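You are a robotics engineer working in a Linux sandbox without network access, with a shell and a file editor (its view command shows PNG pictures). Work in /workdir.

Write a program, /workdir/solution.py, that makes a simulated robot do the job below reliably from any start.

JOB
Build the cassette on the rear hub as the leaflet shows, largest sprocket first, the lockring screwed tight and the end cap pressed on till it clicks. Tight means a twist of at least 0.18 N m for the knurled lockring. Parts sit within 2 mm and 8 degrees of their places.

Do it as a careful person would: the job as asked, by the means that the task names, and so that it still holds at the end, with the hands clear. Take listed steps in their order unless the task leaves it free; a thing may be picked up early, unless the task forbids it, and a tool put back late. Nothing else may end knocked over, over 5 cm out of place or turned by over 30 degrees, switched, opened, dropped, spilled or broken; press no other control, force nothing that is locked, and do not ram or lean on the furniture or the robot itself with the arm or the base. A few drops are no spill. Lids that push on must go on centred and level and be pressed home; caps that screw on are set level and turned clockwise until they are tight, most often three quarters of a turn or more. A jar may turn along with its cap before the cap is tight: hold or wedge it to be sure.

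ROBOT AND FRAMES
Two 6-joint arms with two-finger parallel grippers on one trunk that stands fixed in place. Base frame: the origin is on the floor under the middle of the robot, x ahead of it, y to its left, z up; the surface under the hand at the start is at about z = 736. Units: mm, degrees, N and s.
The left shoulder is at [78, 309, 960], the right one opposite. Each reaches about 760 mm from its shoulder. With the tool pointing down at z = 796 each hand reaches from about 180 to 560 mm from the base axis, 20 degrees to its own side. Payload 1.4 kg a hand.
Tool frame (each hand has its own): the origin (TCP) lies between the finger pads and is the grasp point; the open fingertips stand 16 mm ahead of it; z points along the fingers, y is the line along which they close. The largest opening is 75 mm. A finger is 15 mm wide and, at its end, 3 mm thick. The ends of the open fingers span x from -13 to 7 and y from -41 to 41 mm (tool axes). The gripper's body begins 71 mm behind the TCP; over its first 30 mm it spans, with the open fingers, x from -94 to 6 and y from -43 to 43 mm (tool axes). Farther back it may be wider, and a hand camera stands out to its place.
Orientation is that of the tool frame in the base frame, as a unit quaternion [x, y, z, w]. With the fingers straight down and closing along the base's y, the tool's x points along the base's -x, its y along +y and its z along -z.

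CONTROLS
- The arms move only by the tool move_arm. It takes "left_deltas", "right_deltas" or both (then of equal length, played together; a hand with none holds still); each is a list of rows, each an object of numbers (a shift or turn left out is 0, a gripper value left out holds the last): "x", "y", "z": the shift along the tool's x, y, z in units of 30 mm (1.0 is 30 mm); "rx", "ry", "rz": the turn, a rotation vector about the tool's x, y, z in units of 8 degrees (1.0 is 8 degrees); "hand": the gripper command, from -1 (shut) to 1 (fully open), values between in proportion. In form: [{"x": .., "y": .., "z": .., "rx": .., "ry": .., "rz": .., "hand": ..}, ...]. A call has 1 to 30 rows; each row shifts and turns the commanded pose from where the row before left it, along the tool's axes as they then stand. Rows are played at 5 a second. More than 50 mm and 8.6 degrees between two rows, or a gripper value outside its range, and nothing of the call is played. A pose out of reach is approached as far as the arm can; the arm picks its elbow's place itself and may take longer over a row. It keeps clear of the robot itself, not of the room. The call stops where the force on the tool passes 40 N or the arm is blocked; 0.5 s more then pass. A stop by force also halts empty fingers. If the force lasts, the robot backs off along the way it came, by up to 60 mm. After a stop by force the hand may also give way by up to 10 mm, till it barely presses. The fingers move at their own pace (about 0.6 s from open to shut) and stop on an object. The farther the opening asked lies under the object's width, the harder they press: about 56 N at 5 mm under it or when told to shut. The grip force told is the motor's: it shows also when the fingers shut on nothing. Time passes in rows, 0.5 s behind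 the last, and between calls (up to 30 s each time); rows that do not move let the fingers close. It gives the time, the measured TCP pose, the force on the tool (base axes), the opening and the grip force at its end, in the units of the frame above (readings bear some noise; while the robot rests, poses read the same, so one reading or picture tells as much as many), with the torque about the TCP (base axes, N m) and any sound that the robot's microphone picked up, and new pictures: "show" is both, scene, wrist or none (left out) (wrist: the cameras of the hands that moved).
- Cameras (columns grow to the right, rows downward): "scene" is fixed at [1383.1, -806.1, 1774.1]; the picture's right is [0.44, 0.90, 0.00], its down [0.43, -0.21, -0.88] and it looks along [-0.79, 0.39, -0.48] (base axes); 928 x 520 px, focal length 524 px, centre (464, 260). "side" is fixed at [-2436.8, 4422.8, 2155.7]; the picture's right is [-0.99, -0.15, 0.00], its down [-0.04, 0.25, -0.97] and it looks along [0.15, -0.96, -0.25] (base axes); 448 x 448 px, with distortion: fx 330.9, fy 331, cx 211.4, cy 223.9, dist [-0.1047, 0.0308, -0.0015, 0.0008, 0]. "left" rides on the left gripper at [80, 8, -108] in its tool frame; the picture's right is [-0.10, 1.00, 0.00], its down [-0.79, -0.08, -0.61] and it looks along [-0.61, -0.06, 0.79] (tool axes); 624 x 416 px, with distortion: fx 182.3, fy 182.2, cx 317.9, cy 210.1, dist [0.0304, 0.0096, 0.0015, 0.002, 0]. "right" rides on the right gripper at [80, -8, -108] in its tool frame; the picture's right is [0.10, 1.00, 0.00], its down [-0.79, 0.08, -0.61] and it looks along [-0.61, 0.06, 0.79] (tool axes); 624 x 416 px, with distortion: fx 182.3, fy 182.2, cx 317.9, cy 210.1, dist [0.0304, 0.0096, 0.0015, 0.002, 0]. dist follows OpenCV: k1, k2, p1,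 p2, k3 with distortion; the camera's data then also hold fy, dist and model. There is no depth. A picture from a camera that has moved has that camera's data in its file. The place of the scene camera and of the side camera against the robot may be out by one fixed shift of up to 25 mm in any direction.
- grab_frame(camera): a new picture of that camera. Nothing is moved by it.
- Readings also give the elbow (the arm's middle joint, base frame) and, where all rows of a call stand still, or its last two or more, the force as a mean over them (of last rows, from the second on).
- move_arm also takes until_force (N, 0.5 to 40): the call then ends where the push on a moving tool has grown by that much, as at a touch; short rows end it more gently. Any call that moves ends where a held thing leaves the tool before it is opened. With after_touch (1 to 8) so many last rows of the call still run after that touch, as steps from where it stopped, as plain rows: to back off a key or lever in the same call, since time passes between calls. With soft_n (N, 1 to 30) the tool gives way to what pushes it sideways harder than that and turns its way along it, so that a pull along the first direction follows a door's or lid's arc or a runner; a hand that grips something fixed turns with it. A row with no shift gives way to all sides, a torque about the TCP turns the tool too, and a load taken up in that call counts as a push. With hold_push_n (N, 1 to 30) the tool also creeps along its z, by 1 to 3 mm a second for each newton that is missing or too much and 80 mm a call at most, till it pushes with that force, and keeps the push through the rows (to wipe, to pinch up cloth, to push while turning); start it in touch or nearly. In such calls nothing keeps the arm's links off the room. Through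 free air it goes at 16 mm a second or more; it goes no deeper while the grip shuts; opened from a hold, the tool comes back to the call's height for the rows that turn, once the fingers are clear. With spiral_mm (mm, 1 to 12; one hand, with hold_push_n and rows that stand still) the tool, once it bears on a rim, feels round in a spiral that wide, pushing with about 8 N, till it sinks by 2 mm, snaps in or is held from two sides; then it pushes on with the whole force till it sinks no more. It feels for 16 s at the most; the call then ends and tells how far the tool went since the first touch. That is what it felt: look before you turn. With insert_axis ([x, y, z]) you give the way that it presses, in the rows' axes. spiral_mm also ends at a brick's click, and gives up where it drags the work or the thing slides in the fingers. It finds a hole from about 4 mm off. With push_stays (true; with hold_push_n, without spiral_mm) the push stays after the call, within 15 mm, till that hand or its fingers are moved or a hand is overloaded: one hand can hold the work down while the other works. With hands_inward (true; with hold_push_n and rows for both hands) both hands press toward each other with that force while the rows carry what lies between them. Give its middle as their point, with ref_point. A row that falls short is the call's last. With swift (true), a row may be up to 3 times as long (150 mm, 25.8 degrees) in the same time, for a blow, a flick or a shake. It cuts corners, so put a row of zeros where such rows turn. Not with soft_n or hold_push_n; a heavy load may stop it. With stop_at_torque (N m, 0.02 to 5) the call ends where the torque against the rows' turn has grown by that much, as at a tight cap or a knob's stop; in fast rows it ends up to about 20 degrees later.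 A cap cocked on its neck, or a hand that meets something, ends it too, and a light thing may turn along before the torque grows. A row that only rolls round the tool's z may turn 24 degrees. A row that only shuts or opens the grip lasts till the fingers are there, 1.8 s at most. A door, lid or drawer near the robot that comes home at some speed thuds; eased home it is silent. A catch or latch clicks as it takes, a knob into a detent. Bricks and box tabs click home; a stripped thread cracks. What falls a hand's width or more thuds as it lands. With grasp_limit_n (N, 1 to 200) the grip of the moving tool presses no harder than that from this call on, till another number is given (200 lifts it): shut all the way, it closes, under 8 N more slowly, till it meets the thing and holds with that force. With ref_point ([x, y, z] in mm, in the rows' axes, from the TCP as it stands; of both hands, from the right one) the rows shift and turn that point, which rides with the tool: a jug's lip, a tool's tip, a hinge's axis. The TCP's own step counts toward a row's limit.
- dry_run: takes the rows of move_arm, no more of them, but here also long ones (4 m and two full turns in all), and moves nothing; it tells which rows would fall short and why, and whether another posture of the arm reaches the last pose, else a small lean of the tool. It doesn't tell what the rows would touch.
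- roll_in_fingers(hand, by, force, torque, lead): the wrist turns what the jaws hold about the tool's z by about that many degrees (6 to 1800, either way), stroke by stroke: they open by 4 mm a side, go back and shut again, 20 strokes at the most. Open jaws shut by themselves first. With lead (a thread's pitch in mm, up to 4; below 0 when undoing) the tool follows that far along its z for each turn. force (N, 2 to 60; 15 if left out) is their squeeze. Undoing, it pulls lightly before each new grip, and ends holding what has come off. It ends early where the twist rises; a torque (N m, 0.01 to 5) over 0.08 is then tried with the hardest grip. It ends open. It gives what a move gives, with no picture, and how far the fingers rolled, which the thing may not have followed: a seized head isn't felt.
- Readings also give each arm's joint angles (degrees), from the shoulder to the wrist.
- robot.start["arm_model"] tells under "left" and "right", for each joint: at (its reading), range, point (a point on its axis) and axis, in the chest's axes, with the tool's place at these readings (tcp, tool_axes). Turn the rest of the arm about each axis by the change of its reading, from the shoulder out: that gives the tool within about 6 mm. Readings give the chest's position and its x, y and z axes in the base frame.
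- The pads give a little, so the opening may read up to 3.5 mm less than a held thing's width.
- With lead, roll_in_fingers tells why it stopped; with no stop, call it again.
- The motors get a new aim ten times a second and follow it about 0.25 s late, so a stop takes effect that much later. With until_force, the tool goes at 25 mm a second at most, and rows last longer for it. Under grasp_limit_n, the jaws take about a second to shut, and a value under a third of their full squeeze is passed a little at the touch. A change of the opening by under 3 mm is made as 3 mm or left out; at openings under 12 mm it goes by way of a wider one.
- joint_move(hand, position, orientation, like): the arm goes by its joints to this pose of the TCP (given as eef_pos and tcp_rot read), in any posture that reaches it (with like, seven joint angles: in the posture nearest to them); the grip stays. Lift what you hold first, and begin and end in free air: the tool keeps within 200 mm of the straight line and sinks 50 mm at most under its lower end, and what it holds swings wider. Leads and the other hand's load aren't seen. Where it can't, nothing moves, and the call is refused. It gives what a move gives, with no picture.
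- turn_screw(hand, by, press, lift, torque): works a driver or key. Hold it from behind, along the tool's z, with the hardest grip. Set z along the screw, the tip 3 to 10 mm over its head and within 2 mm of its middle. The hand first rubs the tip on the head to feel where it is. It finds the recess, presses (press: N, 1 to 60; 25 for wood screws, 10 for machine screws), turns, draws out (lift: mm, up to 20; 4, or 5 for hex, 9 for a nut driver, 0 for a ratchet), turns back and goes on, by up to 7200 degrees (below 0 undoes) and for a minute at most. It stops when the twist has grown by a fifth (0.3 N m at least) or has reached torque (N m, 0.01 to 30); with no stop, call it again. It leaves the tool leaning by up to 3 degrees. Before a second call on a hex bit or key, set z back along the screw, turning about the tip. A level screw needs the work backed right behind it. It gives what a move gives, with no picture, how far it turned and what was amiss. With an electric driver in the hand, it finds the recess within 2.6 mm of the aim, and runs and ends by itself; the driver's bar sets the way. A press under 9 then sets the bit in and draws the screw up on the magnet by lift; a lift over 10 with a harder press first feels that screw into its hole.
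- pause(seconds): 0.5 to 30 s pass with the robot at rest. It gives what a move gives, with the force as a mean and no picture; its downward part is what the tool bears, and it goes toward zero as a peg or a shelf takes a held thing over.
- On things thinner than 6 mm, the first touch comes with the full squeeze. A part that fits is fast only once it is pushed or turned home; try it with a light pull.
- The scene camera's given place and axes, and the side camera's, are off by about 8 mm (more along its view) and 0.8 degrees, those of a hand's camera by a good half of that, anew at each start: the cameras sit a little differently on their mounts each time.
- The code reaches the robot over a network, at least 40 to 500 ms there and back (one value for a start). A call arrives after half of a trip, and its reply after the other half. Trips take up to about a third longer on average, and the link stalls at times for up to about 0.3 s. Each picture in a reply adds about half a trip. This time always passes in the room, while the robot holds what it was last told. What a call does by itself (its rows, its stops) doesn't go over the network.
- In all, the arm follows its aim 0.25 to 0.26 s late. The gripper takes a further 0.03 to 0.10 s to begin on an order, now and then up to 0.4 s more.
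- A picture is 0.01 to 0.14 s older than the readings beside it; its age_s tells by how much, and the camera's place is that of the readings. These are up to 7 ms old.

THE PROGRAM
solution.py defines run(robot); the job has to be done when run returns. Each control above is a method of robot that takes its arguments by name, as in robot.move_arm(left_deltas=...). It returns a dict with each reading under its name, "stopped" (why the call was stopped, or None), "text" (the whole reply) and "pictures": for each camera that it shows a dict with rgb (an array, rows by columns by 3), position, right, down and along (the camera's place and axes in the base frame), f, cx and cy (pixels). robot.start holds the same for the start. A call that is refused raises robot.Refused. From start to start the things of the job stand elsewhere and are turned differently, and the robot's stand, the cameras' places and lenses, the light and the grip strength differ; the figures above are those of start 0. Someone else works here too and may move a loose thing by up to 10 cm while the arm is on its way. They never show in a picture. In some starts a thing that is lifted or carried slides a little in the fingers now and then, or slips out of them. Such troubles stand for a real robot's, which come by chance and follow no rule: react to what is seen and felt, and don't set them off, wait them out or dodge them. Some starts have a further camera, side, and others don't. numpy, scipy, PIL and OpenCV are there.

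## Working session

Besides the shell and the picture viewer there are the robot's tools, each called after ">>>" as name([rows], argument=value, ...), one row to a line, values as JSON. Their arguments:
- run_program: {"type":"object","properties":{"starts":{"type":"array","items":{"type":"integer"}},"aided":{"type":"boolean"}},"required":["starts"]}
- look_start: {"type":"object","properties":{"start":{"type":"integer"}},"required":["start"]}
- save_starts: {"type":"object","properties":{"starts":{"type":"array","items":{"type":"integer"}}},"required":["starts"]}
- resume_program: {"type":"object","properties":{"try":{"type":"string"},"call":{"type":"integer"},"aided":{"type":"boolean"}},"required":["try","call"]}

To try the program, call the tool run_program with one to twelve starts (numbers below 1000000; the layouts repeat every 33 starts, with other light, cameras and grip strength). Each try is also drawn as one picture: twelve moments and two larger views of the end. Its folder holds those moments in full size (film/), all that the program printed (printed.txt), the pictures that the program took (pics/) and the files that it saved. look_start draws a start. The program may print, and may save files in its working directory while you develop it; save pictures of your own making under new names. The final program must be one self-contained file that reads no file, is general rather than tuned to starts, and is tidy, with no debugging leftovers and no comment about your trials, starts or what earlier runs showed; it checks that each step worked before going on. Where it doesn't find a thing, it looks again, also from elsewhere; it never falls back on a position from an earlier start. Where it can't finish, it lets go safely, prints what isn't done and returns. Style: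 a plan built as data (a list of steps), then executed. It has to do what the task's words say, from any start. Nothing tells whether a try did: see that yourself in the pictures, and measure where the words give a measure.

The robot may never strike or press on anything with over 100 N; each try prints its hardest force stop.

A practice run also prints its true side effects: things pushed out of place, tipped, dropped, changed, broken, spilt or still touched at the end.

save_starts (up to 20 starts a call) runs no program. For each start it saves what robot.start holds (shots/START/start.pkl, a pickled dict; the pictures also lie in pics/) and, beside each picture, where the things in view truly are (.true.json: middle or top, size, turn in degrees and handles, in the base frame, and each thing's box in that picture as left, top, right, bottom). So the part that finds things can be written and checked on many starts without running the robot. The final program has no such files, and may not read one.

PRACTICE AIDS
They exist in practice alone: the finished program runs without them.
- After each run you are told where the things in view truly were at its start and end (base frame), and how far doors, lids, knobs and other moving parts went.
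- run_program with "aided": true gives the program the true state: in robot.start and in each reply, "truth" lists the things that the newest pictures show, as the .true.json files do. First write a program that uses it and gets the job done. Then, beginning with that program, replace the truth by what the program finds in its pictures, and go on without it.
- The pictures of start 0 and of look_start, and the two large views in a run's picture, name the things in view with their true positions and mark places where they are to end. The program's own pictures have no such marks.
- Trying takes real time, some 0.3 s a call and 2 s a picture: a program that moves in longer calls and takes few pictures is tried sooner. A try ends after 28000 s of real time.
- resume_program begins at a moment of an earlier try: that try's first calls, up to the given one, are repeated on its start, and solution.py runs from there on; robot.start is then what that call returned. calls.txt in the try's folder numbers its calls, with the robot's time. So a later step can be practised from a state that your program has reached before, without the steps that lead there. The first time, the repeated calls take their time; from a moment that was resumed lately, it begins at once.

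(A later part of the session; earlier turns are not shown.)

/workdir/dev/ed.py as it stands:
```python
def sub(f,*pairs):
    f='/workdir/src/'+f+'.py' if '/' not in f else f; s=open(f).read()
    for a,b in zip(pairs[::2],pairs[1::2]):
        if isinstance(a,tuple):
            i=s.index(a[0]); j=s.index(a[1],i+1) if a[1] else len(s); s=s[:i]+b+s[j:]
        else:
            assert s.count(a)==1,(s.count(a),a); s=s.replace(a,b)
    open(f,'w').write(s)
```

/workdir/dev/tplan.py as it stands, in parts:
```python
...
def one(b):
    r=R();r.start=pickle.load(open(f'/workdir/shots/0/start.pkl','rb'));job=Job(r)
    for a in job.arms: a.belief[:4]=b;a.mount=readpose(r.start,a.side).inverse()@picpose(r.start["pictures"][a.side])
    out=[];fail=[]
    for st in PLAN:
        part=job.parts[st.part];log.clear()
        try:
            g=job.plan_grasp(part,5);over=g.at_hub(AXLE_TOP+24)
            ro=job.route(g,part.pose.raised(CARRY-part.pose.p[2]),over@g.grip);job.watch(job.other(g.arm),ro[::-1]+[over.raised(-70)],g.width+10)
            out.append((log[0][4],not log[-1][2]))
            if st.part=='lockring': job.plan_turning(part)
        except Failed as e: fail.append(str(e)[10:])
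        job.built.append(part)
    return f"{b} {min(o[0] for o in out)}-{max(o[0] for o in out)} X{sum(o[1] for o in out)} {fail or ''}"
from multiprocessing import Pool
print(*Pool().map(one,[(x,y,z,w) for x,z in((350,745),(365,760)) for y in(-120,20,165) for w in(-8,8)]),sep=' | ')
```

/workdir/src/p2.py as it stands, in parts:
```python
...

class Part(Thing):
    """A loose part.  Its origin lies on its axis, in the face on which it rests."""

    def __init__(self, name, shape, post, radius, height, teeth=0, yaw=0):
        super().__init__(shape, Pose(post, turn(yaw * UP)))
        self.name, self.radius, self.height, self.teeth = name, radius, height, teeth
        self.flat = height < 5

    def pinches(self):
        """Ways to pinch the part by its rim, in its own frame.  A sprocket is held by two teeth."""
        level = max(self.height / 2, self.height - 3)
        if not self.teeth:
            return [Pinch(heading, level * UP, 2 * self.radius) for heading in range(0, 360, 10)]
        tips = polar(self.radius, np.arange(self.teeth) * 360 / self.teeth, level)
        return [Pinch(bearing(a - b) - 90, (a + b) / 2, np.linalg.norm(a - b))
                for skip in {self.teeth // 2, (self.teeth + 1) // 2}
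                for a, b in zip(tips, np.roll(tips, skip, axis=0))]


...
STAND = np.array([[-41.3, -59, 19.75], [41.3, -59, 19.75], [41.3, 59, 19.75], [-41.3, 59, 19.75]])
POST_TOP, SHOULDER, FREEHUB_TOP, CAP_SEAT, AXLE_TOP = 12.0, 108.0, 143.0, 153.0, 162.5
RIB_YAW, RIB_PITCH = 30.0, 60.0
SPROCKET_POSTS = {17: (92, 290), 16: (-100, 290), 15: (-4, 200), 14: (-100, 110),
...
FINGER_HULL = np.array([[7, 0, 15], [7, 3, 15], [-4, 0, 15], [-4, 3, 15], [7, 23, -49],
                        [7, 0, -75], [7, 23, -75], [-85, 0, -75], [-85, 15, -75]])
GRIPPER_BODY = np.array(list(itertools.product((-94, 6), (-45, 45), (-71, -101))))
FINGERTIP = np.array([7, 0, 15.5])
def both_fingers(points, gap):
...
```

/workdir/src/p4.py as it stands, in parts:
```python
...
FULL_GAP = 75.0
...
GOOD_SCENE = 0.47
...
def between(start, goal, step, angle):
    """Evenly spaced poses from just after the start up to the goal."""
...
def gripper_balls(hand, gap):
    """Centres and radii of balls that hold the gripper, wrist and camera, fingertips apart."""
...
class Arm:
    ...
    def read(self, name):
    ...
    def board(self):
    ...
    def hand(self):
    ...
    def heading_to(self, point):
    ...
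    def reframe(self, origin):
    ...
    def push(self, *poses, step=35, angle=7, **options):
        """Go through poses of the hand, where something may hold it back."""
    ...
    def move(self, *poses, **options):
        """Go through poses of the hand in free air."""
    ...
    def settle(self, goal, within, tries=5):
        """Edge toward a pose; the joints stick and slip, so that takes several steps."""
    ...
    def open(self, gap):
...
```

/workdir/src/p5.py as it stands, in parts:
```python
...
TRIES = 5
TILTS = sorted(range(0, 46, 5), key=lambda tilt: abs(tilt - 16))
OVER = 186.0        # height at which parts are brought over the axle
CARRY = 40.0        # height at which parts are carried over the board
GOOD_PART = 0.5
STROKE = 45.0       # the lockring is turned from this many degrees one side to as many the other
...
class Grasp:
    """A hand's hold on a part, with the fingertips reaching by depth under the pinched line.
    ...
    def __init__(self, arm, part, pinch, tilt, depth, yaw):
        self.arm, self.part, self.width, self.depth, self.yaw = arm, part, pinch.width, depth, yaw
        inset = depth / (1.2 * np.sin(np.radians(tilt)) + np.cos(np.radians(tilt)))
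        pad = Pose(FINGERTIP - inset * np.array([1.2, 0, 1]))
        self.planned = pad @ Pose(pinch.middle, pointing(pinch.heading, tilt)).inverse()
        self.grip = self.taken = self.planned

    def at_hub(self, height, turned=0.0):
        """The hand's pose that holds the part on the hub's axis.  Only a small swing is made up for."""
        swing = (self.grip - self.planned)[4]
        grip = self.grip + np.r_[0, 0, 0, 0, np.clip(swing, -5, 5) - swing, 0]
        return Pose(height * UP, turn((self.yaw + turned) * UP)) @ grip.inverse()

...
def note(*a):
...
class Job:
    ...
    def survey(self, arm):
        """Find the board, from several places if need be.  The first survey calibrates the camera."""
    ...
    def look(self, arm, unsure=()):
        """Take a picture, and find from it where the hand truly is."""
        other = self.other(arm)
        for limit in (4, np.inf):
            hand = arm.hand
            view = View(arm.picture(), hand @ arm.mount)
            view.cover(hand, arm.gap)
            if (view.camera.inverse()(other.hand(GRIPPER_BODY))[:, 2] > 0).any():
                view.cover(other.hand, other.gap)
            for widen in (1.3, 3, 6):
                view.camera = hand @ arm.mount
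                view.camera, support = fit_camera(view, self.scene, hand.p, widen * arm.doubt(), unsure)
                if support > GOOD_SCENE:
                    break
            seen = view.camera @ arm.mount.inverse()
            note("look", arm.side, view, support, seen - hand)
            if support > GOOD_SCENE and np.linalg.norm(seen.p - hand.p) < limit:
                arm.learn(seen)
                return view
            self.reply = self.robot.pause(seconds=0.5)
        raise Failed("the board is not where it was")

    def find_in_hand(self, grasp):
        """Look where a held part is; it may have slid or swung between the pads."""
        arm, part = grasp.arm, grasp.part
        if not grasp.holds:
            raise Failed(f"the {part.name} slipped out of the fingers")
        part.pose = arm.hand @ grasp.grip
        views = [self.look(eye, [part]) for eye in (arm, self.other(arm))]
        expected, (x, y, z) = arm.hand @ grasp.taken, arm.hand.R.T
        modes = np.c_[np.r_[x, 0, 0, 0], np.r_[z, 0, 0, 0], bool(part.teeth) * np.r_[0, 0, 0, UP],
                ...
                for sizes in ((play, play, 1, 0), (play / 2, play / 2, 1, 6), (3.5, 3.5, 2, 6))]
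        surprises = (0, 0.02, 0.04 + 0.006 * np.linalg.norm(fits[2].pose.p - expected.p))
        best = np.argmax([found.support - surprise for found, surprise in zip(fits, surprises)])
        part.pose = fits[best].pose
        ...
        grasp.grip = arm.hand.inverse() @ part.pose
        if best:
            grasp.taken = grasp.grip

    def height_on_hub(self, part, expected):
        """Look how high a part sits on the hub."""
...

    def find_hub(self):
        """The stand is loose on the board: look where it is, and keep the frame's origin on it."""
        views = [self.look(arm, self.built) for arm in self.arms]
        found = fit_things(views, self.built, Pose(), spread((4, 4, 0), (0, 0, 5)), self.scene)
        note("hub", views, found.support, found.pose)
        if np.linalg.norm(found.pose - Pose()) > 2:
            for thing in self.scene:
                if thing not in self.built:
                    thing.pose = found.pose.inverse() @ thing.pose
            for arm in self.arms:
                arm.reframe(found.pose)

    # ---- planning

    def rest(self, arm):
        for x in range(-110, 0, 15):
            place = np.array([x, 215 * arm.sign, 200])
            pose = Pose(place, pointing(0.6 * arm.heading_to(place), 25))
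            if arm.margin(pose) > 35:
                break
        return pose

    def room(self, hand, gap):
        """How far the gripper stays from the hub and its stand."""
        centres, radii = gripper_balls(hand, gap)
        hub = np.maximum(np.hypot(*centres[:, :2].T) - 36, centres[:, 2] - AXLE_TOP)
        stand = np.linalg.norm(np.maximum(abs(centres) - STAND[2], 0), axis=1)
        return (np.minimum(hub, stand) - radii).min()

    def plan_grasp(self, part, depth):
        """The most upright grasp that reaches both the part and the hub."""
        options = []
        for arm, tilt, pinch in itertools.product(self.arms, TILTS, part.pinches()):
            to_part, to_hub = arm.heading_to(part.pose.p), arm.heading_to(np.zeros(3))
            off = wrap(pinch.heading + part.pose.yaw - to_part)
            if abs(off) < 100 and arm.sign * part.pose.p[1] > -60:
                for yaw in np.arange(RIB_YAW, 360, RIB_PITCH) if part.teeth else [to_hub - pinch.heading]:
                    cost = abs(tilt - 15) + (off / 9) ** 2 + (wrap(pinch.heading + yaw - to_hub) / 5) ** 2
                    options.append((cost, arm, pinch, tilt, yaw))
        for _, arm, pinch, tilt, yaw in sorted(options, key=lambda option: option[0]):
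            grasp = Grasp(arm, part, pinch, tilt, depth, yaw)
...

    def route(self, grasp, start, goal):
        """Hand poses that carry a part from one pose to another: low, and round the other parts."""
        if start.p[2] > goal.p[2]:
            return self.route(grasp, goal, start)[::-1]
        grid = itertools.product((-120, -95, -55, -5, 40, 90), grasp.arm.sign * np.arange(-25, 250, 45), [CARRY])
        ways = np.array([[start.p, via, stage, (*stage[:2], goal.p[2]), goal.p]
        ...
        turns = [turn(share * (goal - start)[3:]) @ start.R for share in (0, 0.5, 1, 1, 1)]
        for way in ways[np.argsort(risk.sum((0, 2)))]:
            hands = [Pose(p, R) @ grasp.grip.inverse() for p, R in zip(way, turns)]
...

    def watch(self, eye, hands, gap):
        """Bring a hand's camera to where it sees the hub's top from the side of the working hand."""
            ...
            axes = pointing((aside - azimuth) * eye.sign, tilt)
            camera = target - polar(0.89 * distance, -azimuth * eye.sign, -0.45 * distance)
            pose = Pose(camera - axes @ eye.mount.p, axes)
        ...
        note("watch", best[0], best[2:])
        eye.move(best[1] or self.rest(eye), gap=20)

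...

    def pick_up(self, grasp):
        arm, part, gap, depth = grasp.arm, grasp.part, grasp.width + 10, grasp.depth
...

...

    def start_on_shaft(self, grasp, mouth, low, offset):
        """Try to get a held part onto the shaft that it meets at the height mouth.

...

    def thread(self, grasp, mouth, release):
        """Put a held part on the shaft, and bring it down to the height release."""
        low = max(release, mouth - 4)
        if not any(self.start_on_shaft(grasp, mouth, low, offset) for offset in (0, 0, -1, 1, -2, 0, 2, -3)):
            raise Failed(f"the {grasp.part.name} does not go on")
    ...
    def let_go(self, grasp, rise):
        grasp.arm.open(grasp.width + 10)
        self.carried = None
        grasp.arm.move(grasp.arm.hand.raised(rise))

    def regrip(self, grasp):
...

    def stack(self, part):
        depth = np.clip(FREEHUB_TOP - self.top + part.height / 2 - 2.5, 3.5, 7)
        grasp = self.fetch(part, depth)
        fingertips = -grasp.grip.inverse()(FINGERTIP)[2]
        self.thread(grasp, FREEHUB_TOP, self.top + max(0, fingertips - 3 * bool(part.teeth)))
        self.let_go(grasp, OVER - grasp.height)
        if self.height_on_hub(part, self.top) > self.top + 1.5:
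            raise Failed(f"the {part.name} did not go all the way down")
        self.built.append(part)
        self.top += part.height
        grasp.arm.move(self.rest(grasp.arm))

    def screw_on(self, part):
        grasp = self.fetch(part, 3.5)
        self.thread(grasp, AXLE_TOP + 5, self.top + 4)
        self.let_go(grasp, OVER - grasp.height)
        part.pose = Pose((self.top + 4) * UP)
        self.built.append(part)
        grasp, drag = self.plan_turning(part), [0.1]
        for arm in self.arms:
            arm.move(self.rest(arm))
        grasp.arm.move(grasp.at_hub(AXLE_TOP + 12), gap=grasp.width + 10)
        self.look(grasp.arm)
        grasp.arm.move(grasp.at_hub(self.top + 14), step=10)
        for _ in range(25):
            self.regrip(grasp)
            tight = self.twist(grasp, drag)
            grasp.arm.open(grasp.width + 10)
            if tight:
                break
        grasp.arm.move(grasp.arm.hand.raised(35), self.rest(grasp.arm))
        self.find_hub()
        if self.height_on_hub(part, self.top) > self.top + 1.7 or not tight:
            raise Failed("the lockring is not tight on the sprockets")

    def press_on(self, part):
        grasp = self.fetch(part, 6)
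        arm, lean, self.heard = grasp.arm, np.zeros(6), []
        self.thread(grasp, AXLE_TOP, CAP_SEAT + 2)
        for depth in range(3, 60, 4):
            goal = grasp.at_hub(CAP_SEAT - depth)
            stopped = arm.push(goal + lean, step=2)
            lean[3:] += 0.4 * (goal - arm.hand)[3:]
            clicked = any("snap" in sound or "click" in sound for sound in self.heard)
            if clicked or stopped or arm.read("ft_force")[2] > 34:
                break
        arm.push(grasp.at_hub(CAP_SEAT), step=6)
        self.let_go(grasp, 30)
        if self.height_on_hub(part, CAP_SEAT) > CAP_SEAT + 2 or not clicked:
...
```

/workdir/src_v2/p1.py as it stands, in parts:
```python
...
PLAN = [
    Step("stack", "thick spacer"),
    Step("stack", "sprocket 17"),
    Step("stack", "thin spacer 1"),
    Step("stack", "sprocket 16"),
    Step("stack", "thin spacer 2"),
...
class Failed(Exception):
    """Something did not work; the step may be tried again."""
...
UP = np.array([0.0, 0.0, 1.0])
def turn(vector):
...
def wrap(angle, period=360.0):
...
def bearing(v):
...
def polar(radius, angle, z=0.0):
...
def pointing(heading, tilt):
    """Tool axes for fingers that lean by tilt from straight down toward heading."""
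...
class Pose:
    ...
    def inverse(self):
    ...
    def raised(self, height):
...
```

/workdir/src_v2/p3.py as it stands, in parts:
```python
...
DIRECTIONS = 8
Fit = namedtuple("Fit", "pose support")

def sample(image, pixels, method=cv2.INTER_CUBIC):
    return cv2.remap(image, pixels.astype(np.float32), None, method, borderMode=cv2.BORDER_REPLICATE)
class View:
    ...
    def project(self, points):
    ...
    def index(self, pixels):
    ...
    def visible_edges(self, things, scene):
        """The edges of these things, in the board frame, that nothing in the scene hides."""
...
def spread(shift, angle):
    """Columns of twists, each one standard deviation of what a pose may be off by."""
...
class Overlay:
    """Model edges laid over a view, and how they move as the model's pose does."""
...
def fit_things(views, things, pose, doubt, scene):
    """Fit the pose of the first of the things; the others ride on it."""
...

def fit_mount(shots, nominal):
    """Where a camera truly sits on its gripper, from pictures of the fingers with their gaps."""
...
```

```bash
cd /workdir/dev && export OMP_NUM_THREADS=1 && python - <<'E'
from ed import sub
sub('p2',
('class Part(Thing):','    def pinches'),'''class Part(Thing):
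    """A loose part.  Its origin lies on its axis, in the face on which it rests."""

    def __init__(self, name, shape, post, radius, height, teeth=0, yaw=0):
        super().__init__(shape, Pose(post, turn(yaw * UP)))
        self.name, self.radius, self.height, self.teeth = name, radius, height, teeth
        self.post, self.flat = np.array(post, float), height < 5

    def near(self, place, within):
        return np.hypot(*(self.pose.p - place)[:2]) < within

''',
'RIB_YAW, RIB_PITCH = 30.0, 60.0','HUB, RIB_YAW, RIB_PITCH = np.zeros(3), 30.0, 60.0')
sub('p3','def fit_mount(','''def likely_places(views, part, centre, scene):
    """Poses round a centre in which a part, flat or leaning, matches edges that nothing else explains."""
    random, count = np.random.default_rng(0), 60000
    lean = random.uniform(4, 35, count) * (random.random(count) < 0.6)
    places = centre * [1, 1, 0] + polar(220 * random.random(count) ** 0.8, random.uniform(0, 360, count))
    places[:, 2] = np.where(lean > 0, part.radius * np.sin(np.radians(lean)), random.choice([-8, 0, 0, 5, 16], count))
    axes = turn(polar(lean, random.uniform(0, 360, count)))
    angles, others = np.arange(0, 360, 15), [thing for thing in scene if thing is not part]
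    rims = [np.concatenate([polar(radius, angles + step, part.height) for radius in part.shape.solids[0][:2] if radius])
            for step in (0, 1)]
    score = np.zeros(count)
    for view in views:
        explained = np.zeros_like(view.maps[0])
        known = Overlay(view, view.visible_edges(others, others), Pose(), np.zeros((6, 1)))
        explained[(known.bins, *view.index(known.pixels))] = 1
        unexplained = view.maps[0] * (1 - ndimage.maximum_filter(explained, (3, 7, 7), mode="wrap")) * (1 - view.covered)
        pixels, next_pixels = (view.project(places[:, None] + rim @ axes.transpose(0, 2, 1)) for rim in rims)
        bins = np.round((bearing((next_pixels - pixels).T).T + 90) * DIRECTIONS / 180).astype(int) % DIRECTIONS
        score += unexplained[(bins, *view.index(pixels))].mean(1)
    for _ in range(20):
        best = score.argmax()
        score[np.linalg.norm(places - places[best], axis=1) < 6] = 0
        yield Pose(places[best], axes[best])


def fit_mount(''')
sub('p5',
('        inset = depth /','        self.planned'),'''        sin, cos = np.sin(np.radians(tilt)), np.cos(np.radians(tilt))
        end = min(11, depth / (sin + 1e-6))
        slant = (depth - end * sin) / (sin + cos)
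        pad = Pose(FINGERTIP - np.array([end + slant, 0, depth / cos + slant]) / 2)
''',
('    def at_hub(self, height','    def arc'),'''    def at(self, place, turned=0.0):
        """The hand's pose that holds the part level at a place.  Only a small swing is made up for."""
        swing = (self.grip - self.planned)[4]
        grip = self.grip + np.r_[0, 0, 0, 0, np.clip(swing, -5, 5) - swing, 0]
        return Pose(place, turn((self.yaw + turned) * UP)) @ grip.inverse()

    def at_hub(self, height, turned=0.0):
        return self.at(height * UP, turned)

''',
'''        if best:
            grasp.taken = grasp.grip
''','''        grasp.taken = Pose(grasp.taken.p, grasp.grip.R)
        return views
''',
'0.04 + 0.006 * np.linalg','0.04 + 0.015 * np.linalg',
('    def find_hub(self):','    def route'),'''    def find_hub(self):
        """The stand is loose on the board: look where it is, and keep the frame's origin on it."""
        views = [self.look(arm, self.built) for arm in self.arms]
        for places in ([HUB], itertools.product(range(-108, 109, 12), range(-108, 109, 12), [0])):
            found = best_of(fit_things(views, self.built, Pose(place), spread((4, 4, 0), (0, 0, 5)), self.scene)
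                            for place in places)
            note("hub", views, found.support, found.pose)
            if found.support > GOOD_SCENE:
                break
        else:
            raise Failed("the hub was not found")
        if np.linalg.norm(found.pose - Pose()) > 2:
            for thing in self.scene:
                if thing not in self.built:
                    thing.pose = found.pose.inverse() @ thing.pose
            for part in self.parts.values():
                part.post = found.pose.inverse()(part.post)
            for arm in self.arms:
                arm.reframe(found.pose)

    def look_down(self, place, height, part):
        """Two views of a place from above, by the hand on its side."""
        arm, views = self.arms[int(place[1] < 0)], []
        heading = arm.heading_to(place)
        for aside in (-40, 40):
            poses = [Pose(place + polar(aside, heading + 90, height + rise) + polar(ahead, heading), pointing(heading, tilt))
                     for rise, ahead, tilt in itertools.product((0, 50, 130), (10, -40, 50), TILTS)]
            usable = (pose for pose in poses if arm.margin(pose) > 12 and self.room(pose, FULL_GAP) > 15)
            self.travel(arm, next(usable, self.rest(arm)), FULL_GAP)
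            views.append(self.look(arm, [part]))
        self.travel(arm, self.rest(arm))
        return views

    def fit_stray(self, views, part, guesses):
        """The best fit of a part in any pose near the guesses, leaving out where other parts lie."""
        others = np.array([other.pose.p for other in self.parts.values() if other not in self.built + [part]] + [HUB])
        fits = [fit_things(views, [part], guess, spread(2.5, (5, 5, 8 * bool(part.teeth))), self.scene) for guess in guesses]
        note("fits", part, views, [round(f.support, 2) for f in fits])
        return best_of(found for found in fits if np.linalg.norm(others - found.pose.p, axis=1).min() > 8)

    def locate(self, part):
        """Find a part again: first round where it was last, then all over the board."""
        last = part.pose
        for place in [last.p] + [np.array([x, y, 0.0]) for y in (130, -130, 290, -290) for x in (-70, 70)]:
            views = self.look_down(place * [1, 1, 0], 200 if place[2] < 100 else 240, part)
            guesses = [last] + [Pose(p, last.R) for p in (part.post, self.top * UP, FREEHUB_TOP * UP)]
            found = self.fit_stray(views, part, guesses + list(likely_places(views, part, place, self.scene)))
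            part.pose = found.pose or last
            note("stray", part, views, found.support, part.pose)
            if found.support > GOOD_PART:
                views = self.look_down(found.pose.p, 60, part)
                found = self.fit_stray(views, part, [found.pose])
                part.pose = found.pose or last
                note("close", part, views, found.support, part.pose)
            if found.support > GOOD_PART:
                turns = [Pose(R=turn(angle * UP)) for angle in np.arange(0, 359, 360 / max(part.teeth, 1))]
                doubt = spread(0.5, (1, 1, bool(part.teeth)))
                fits = [fit_things(views, [part], found.pose @ turned, doubt, self.scene) for turned in turns]
                part.pose = best_of(fits).pose
                note("phase", part, views, [f.support for f in fits], part.pose)
                return
        part.pose = last
        raise Failed(f"the {part.name} was not found")

    # ---- planning

    def rest(self, arm):
        for x in range(-110, 0, 15):
            place = np.array([x, 215 * arm.sign, 200])
            pose = Pose(place, pointing(0.6 * arm.heading_to(place), 25))
            if arm.margin(pose) > 35:
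                break
        return pose

    def room(self, hand, gap):
        """How far the gripper stays from the hub, its stand and the board."""
        centres, radii = gripper_balls(hand, gap)
        hub = np.maximum(np.hypot(*centres[:, :2].T) - 36, centres[:, 2] - AXLE_TOP)
        stand = np.linalg.norm(np.maximum(abs(centres) - STAND[2], 0), axis=1)
        return (np.minimum(np.minimum(hub, stand), centres[:, 2] + 5) - radii).min()

    def finger_room(self, hand, grasp):
        """How far the fingers' ends stay from the stand, the posts and the other parts as they close."""
        ends = hand(np.concatenate(both_fingers(FINGER_END, grasp.width) + both_fingers(FINGER_END, grasp.width + 10)))
        discs = [(part.post, 19, 3) for part in self.parts.values() if part.flat or part is not grasp.part]
        discs += [(part.pose.p, part.radius, part.height) for part in self.parts.values()
                  if part not in self.built + [grasp.part]]
        apart = [np.maximum(np.hypot(*(ends - centre)[:, :2].T) - radius, ends[:, 2] - centre[2] - height)
                 for centre, radius, height in discs]
        return min(np.min(apart), (abs(ends) - STAND[2]).max(1).min())

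    def plan_grasp(self, part, depth, place):
        """The most upright grasp that reaches both the part and the place to which it is to go."""
        options = []
        for arm, tilt, pinch in itertools.product(self.arms, TILTS, part.pinches()):
            axes, to_place = part.pose.R @ turn(pinch.heading * UP), arm.heading_to(place)
            off = wrap(bearing(axes[:, 0]) - arm.heading_to(part.pose.p))
            if abs(off) < 100 and min(arm.sign * part.pose.p[1], arm.sign * place[1]) > -60:
                keyed = part.teeth and not place[:2].any()
                for yaw in np.arange(RIB_YAW, 360, RIB_PITCH) if keyed else [to_place - pinch.heading]:
                    cost = abs(tilt - min(15, 5 * depth)) + (off / 9) ** 2 + (wrap(pinch.heading + yaw - to_place) / 5) ** 2
                    options.append((cost + (50 * axes[2, 1]) ** 2, arm, pinch, tilt, yaw))
        options.sort(key=lambda option: option[0])
        for demand, (_, arm, pinch, tilt, yaw) in itertools.product((1, 0.3), options):
            grasp = Grasp(arm, part, pinch, tilt, depth, yaw)
            pick, put = part.pose @ grasp.grip.inverse(), grasp.at(place)
            if ((part.near(HUB, 15) or self.room(pick, pinch.width + 10) > 10 * demand)
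                    and arm.margin(put) > 25 * demand and self.finger_room(pick, grasp) > demand
                    and min(map(arm.margin, (pick, pick.raised(45), put.raised(45)))) > 12 * demand):
                note("grasp", part.name, arm.side, "tilt", tilt)
                return grasp
        raise Failed(f"no way to take the {part.name}")

    def plan_turning(self, part):
        """The most upright grasp with which a whole stroke can be turned at the hub."""
        for tilt, arm in itertools.product(range(15, 56, 5), self.arms):
            grasp = Grasp(arm, part, part.pinches()[0], tilt, 3.5, arm.heading_to(HUB) + 9)
            if min(arm.margin(grasp.at_hub(self.top + 14, turned)) for turned in (-STROKE - 18, STROKE)) > 12:
                note("grasp", part.name, arm.side, "tilt", tilt)
                return grasp
        raise Failed(f"no way to turn the {part.name}")

''',
('    def route(self, grasp','        grid = '),'''    def route(self, grasp, start, goal):
        """Hand poses that carry a part from one pose to another: low, and round the other parts."""
        if start.p[2] > goal.p[2]:
            return self.route(grasp, goal, start)[::-1]
''',
('        for way in ways[','    def watch'),'''        ends = [pose @ grasp.grip.inverse() for pose in (start, goal)]
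        room = min([9] + [self.room(hand, grasp.width) for hand in ends]) - 1
        margin = min([9] + [grasp.arm.margin(hand) for hand in ends]) - 1
        for way in ways[np.argsort(risk.sum((0, 2)))]:
            hands = [Pose(p, R) @ grasp.grip.inverse() for p, R in zip(way, turns)]
            passed = (pose for a, b in zip(hands, hands[1:]) for pose in between(a, b, 40, 20))
            if all(self.room(pose, grasp.width) > room and grasp.arm.margin(pose) > margin for pose in passed):
                note("route", way[1:3, :2])
                return hands
        raise Failed(f"no way to carry the {grasp.part.name}")

    def route_to(self, grasp, place):
        """The route from over where a part is to over a place."""
        start, goal = (np.r_[p[:2], max(CARRY, p[2] + 20) if p[2] < 90 else OVER] for p in (grasp.part.pose.p, place))
        return self.route(grasp, Pose(start, turn(grasp.part.pose.yaw * UP)), grasp.at(goal) @ grasp.grip)

''',
'polar(0.89 * distance, -azimuth * eye.sign, -0.45 * distance)','polar(0.93 * distance, -azimuth * eye.sign, -0.37 * distance)',
'        eye.move(best[1] or self.rest(eye), gap=20)','        self.travel(eye, best[1] or self.rest(eye), 20)',
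('    def pick_up(self, grasp):','    def start_on_shaft'),'''    def travel(self, arm, goal, gap=None):
        """Move an empty hand: straight, or high over the hub where that is in the way."""
        way = [arm.hand, goal]
        if min(self.room(pose, max(arm.gap, gap or 0)) for pose in between(*way, 20, 20)) < 8:
            way[1:1] = [pose.raised(max(0, 200 - pose.p[2])) for pose in way]
        arm.move(*way[1:], gap=gap)

    def take_hold(self, grasp):
        """Close the fingers on a part.  If it lies flat on a surface, their tips go down on that."""
        arm, part, gap, depth = grasp.arm, grasp.part, grasp.width + 10, grasp.depth
        self.travel(arm, (part.pose @ grasp.grip.inverse()).raised(45), gap)
        view = self.look(arm, [part])
        found = fit_things([view], [part], part.pose, spread((1, 1, 0), (0, 0, 2 * bool(part.teeth))), self.scene)
        note("onpost", part, [view], found.support, found.pose - part.pose)
        if found.support < GOOD_PART:
            raise Failed(f"the {part.name} is not where it was")
        part.pose = found.pose
        pick, press = part.pose @ grasp.grip.inverse(), 3 * (depth < 2)
        arm.move(pick.raised(depth + 6), step=15)
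        self.look(arm)
        arm.settle(pick.raised(depth + 6), (0.7, 0.7, 1.5), 3)
        for _ in range(4):
            arm.move(pick.raised(press), step=4)
            arm.settle(pick.raised(press), 0.9)
            if press:
                arm.push(pick.raised(-press), step=2)
            arm.open(0)
            self.look(arm)
            off = arm.hand.p - pick.p
            note("closed", arm.gap, grasp.width, arm.read("grip_force"), arm.hand - pick)
            if grasp.holds and np.linalg.norm(off) < 1 + depth / 4 + press:
                grasp.grip = arm.hand.inverse() @ part.pose
                grasp.grip.p[1] = grasp.planned.p[1]
                self.carried, grasp.taken = grasp, grasp.grip
                return
            arm.open(gap)
        raise Failed(f"the {part.name} could not be gripped")

    def carry(self, grasp, route):
        grasp.arm.move(grasp.arm.hand.raised(10))
        grasp.arm.move(*route, step=30)

    def fetch(self, part, depth):
        """Bring a part over the axle, with the fingertips that deep under the line of the grip."""
        grasp = self.plan_grasp(part, depth, FREEHUB_TOP * UP)
        route = self.route_to(grasp, FREEHUB_TOP * UP)
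        self.travel(grasp.arm, self.rest(grasp.arm))
        self.watch(self.other(grasp.arm), route[::-1] + [route[-1].raised(-70)], grasp.width + 10)
        self.take_hold(grasp)
        self.carry(grasp, route)
        views = self.find_in_hand(grasp)
        hub = fit_things(views, self.built, Pose(), spread((1, 1, 0), 0), self.scene)
        note("hubseen", hub.support, hub.pose.p)
        if hub.support < 0.4 or np.linalg.norm(hub.pose.p) > 2:
            raise Failed("the hub is not where it was")
        return grasp

    def put_back(self, grasp):
        """Lay a held part on its post."""
        arm, part = grasp.arm, grasp.part
        grasp.yaw += max(range(-60, 61, 15), key=lambda a: min(25, arm.margin(grasp.at(part.post, a))) - abs(a) / 20)
        self.carry(grasp, self.route_to(grasp, part.post))
        for height in (16, 5 if part.flat else 12):
            self.look(arm, [part])
            arm.settle(grasp.at(part.post + height * UP), (0.5, 0.5, 1.5))
        arm.push(grasp.at(part.post), step=2)
        self.let_go(grasp, 40)

    def tidy(self, part):
        """Pick up a flat part that has gone astray, and lay it on the nearest free post."""
        free = [other.post for other in self.built[1:] + [part]]
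        part.post = min(free, key=lambda post: np.linalg.norm(post - part.pose.p))
        height = part.height / 2 + part.radius * np.sin(np.radians(part.pose.lean)) * (part.pose.lean > 5)
        grasp = self.plan_grasp(part, 4 if part.near(HUB, 15) else min(4, height), part.post)
        self.take_hold(grasp)
        self.put_back(grasp)

''',
'''        self.carried = None
        grasp.arm.move(grasp.arm.hand.raised(rise))
''','''        if self.carried:
            self.carried, grasp.part.pose = None, grasp.arm.hand @ grasp.grip
        grasp.arm.move(grasp.arm.hand.raised(rise))
''',
'(0, 0, -1, 1, -2, 0, 2, -3)','(0, 0, -1, 1, -2)',
('    def stack(self, part):','        grasp, drag ='),'''    def stack(self, part):
        if not (part.near(HUB, 3) and part.pose.p[2] < self.top + 1.5):
            if not part.near(part.post, 6):
                self.tidy(part)
                self.locate(part)
            grasp = self.fetch(part, np.clip(FREEHUB_TOP - self.top + part.height / 2 - 2.5, 3.5, 7))
            fingertips = -grasp.grip.inverse()(FINGERTIP)[2]
            self.thread(grasp, FREEHUB_TOP, self.top + max(0, fingertips - 3 * bool(part.teeth)))
            self.let_go(grasp, OVER - grasp.height)
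        if self.height_on_hub(part, self.top) > self.top + 1.5:
            raise Failed(f"the {part.name} did not go all the way down")
        self.built.append(part)
        self.top += part.height

    def screw_on(self, part):
        if not part.near(HUB, 3):
            grasp = self.fetch(part, 3.5)
            self.thread(grasp, AXLE_TOP + 5, self.top + 4)
            self.let_go(grasp, OVER - grasp.height)
''',
('        for arm in self.arms:\n            arm.move(self.rest(arm))\n        grasp.arm.move','        grasp.arm.move(grasp.at_hub(AXLE'),'        self.withdraw()\n',
'''        grasp.arm.move(grasp.arm.hand.raised(35), self.rest(grasp.arm))
        self.find_hub()
''','''        self.withdraw()
        self.find_hub()
''',
'''on the sprockets")
''','''on the sprockets")
        self.built.append(part)
''',
('        grasp = self.fetch(part, 6)','        for depth in'),'''        if part.near(HUB, 3):
            grasp = self.plan_grasp(part, 6, part.pose.p)
            self.take_hold(grasp)
        else:
            grasp, self.heard = self.fetch(part, 6), []
            self.thread(grasp, AXLE_TOP, CAP_SEAT + 2)
        arm, lean = grasp.arm, np.zeros(6)
''',
('        self.built.append(part)\n        arm.move(self.rest(arm))',None),'''        self.built.append(part)

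    # ---- carrying out the plan

    def withdraw(self):
        """Put down what is held, and take both hands clear of the work."""
        grasp = self.carried
        if grasp:
            grasp.part.pose = grasp.arm.hand @ grasp.grip
            if grasp.holds and not (grasp.part.near(HUB, 3) and grasp.height < self.top + 5):
                self.put_back(grasp)
            else:
                self.let_go(grasp, 5)
        for arm in sorted(self.arms, key=lambda arm: np.hypot(*arm.hand.p[:2])):
            if arm.read("grip_force") > 5:
                arm.open(arm.gap + 12)
            if arm.hand.p[2] < 60:
                arm.move(arm.hand.raised(45))
            self.travel(arm, self.rest(arm))

    def take_stock(self, part):
        """Find out afresh how things stand."""
        if all(arm.covariance is not None for arm in self.arms):
            self.withdraw()
        for arm in self.arms:
            try:
                self.look(arm, self.built + [part])
            except Failed:
                self.survey(arm)
        self.find_hub()

    def do(self, step, first):
        part = self.parts[step.part]
        for attempt in range(TRIES):
            try:
                if first or attempt:
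                    self.take_stock(part)
                if attempt:
                    self.locate(part)
                return getattr(self, step.action)(part)
            except (Failed, self.robot.Refused) as trouble:
                print(f"{step.part}, try {attempt + 1}: {trouble}")
                note("!!", trouble)
        raise Failed(f"the {step.part} could not be fitted")


def run(robot):
    job = Job(robot)
    try:
        for step in PLAN:
            job.do(step, first=step is PLAN[0])
    except Failed as trouble:
        missing = [step.part for step in PLAN if job.parts[step.part] not in job.built]
        print(f"Stopped: {trouble}.  Not done: {', '.join(missing)}.")
    else:
        print("The cassette is built, the lockring is tight and the end cap has clicked on.")
    for _ in range(TRIES):
        try:
            return job.withdraw()
        except (Failed, robot.Refused) as trouble:
            print(f"Clearing the hands: {trouble}")
''',
'''        other = self.other(arm)
        for limit''','''        if arm.covariance is None:
            raise Failed("the board has not been found yet")
        other = self.other(arm)
        for limit''')
sub('p2','GRIPPER_BODY =','FINGER_END = np.r_[FINGER_HULL[:4], [[7, 6, 0], [-17, 0, 0], [-17, 5, 0]]]\nGRIPPER_BODY =')
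sub('p3','def sample(','''def best_of(fits):
    return max(fits, key=lambda found: found.support, default=Fit(None, 0.0))


def sample(''')
E
sed -i 's/job.plan_grasp(part,5)/job.plan_grasp(part,7,FREEHUB_TOP*UP)/; s/job.route(g,part.pose.raised(CARRY-part.pose.p\[2\]),over@g.grip)/job.route_to(g,FREEHUB_TOP*UP)/; s/((350,745),(365,760))/((365,760),(450,750),(540,745))/' tplan.py; time python tplan.py
```

```text
yaw -5.960128693459641 6.899083567890657 z 742.5699999999999 761.5699999999999
(365, -120, 760, -8) 5-25 X0  | (365, -120, 760, 8) 10-35 X0  | (365, 20, 760, -8) 10-40 X1  | (365, 20, 760, 8) 10-15 X1  | (365, 165, 760, -8) 5-40 X0  | (365, 165, 760, 8) 5-35 X0  | (450, -120, 750, -8) 15-35 X0  | (450, -120, 750, 8) 15-35 X0  | (450, 20, 750, -8) 15-20 X0  | (450, 20, 750, 8) 15-20 X1  | (450, 165, 750, -8) 15-45 X0  | (450, 165, 750, 8) 15-45 X0  | (540, -120, 745, -8) 20-45 X0  | (540, -120, 745, 8) 20-45 X0  | (540, 20, 745, -8) 30-35 X0  | (540, 20, 745, 8) 30-35 X0  | (540, 165, 745, -8) 20-35 X0 ['take the thick spacer', 'take the thin spacer 1', 'take the thin spacer 2', 'take the thin spacer 3', 'take the thin spacer 4', 'take the thin spacer 5', 'take the thin spacer 6', 'take the lockring', 'take the end cap'] | (540, 165, 745, 8) 20-20 X0 ['take the thick spacer', 'take the thin spacer 1', 'take the thin spacer 2', 'take the thin spacer 3', 'take the thin spacer 4', 'take the thin spacer 5', 'take the thin spacer 6', 'take the lockring', 'take the end cap']
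real	0m33.302s
user	0m59.476s
sys	0m2.723s
```

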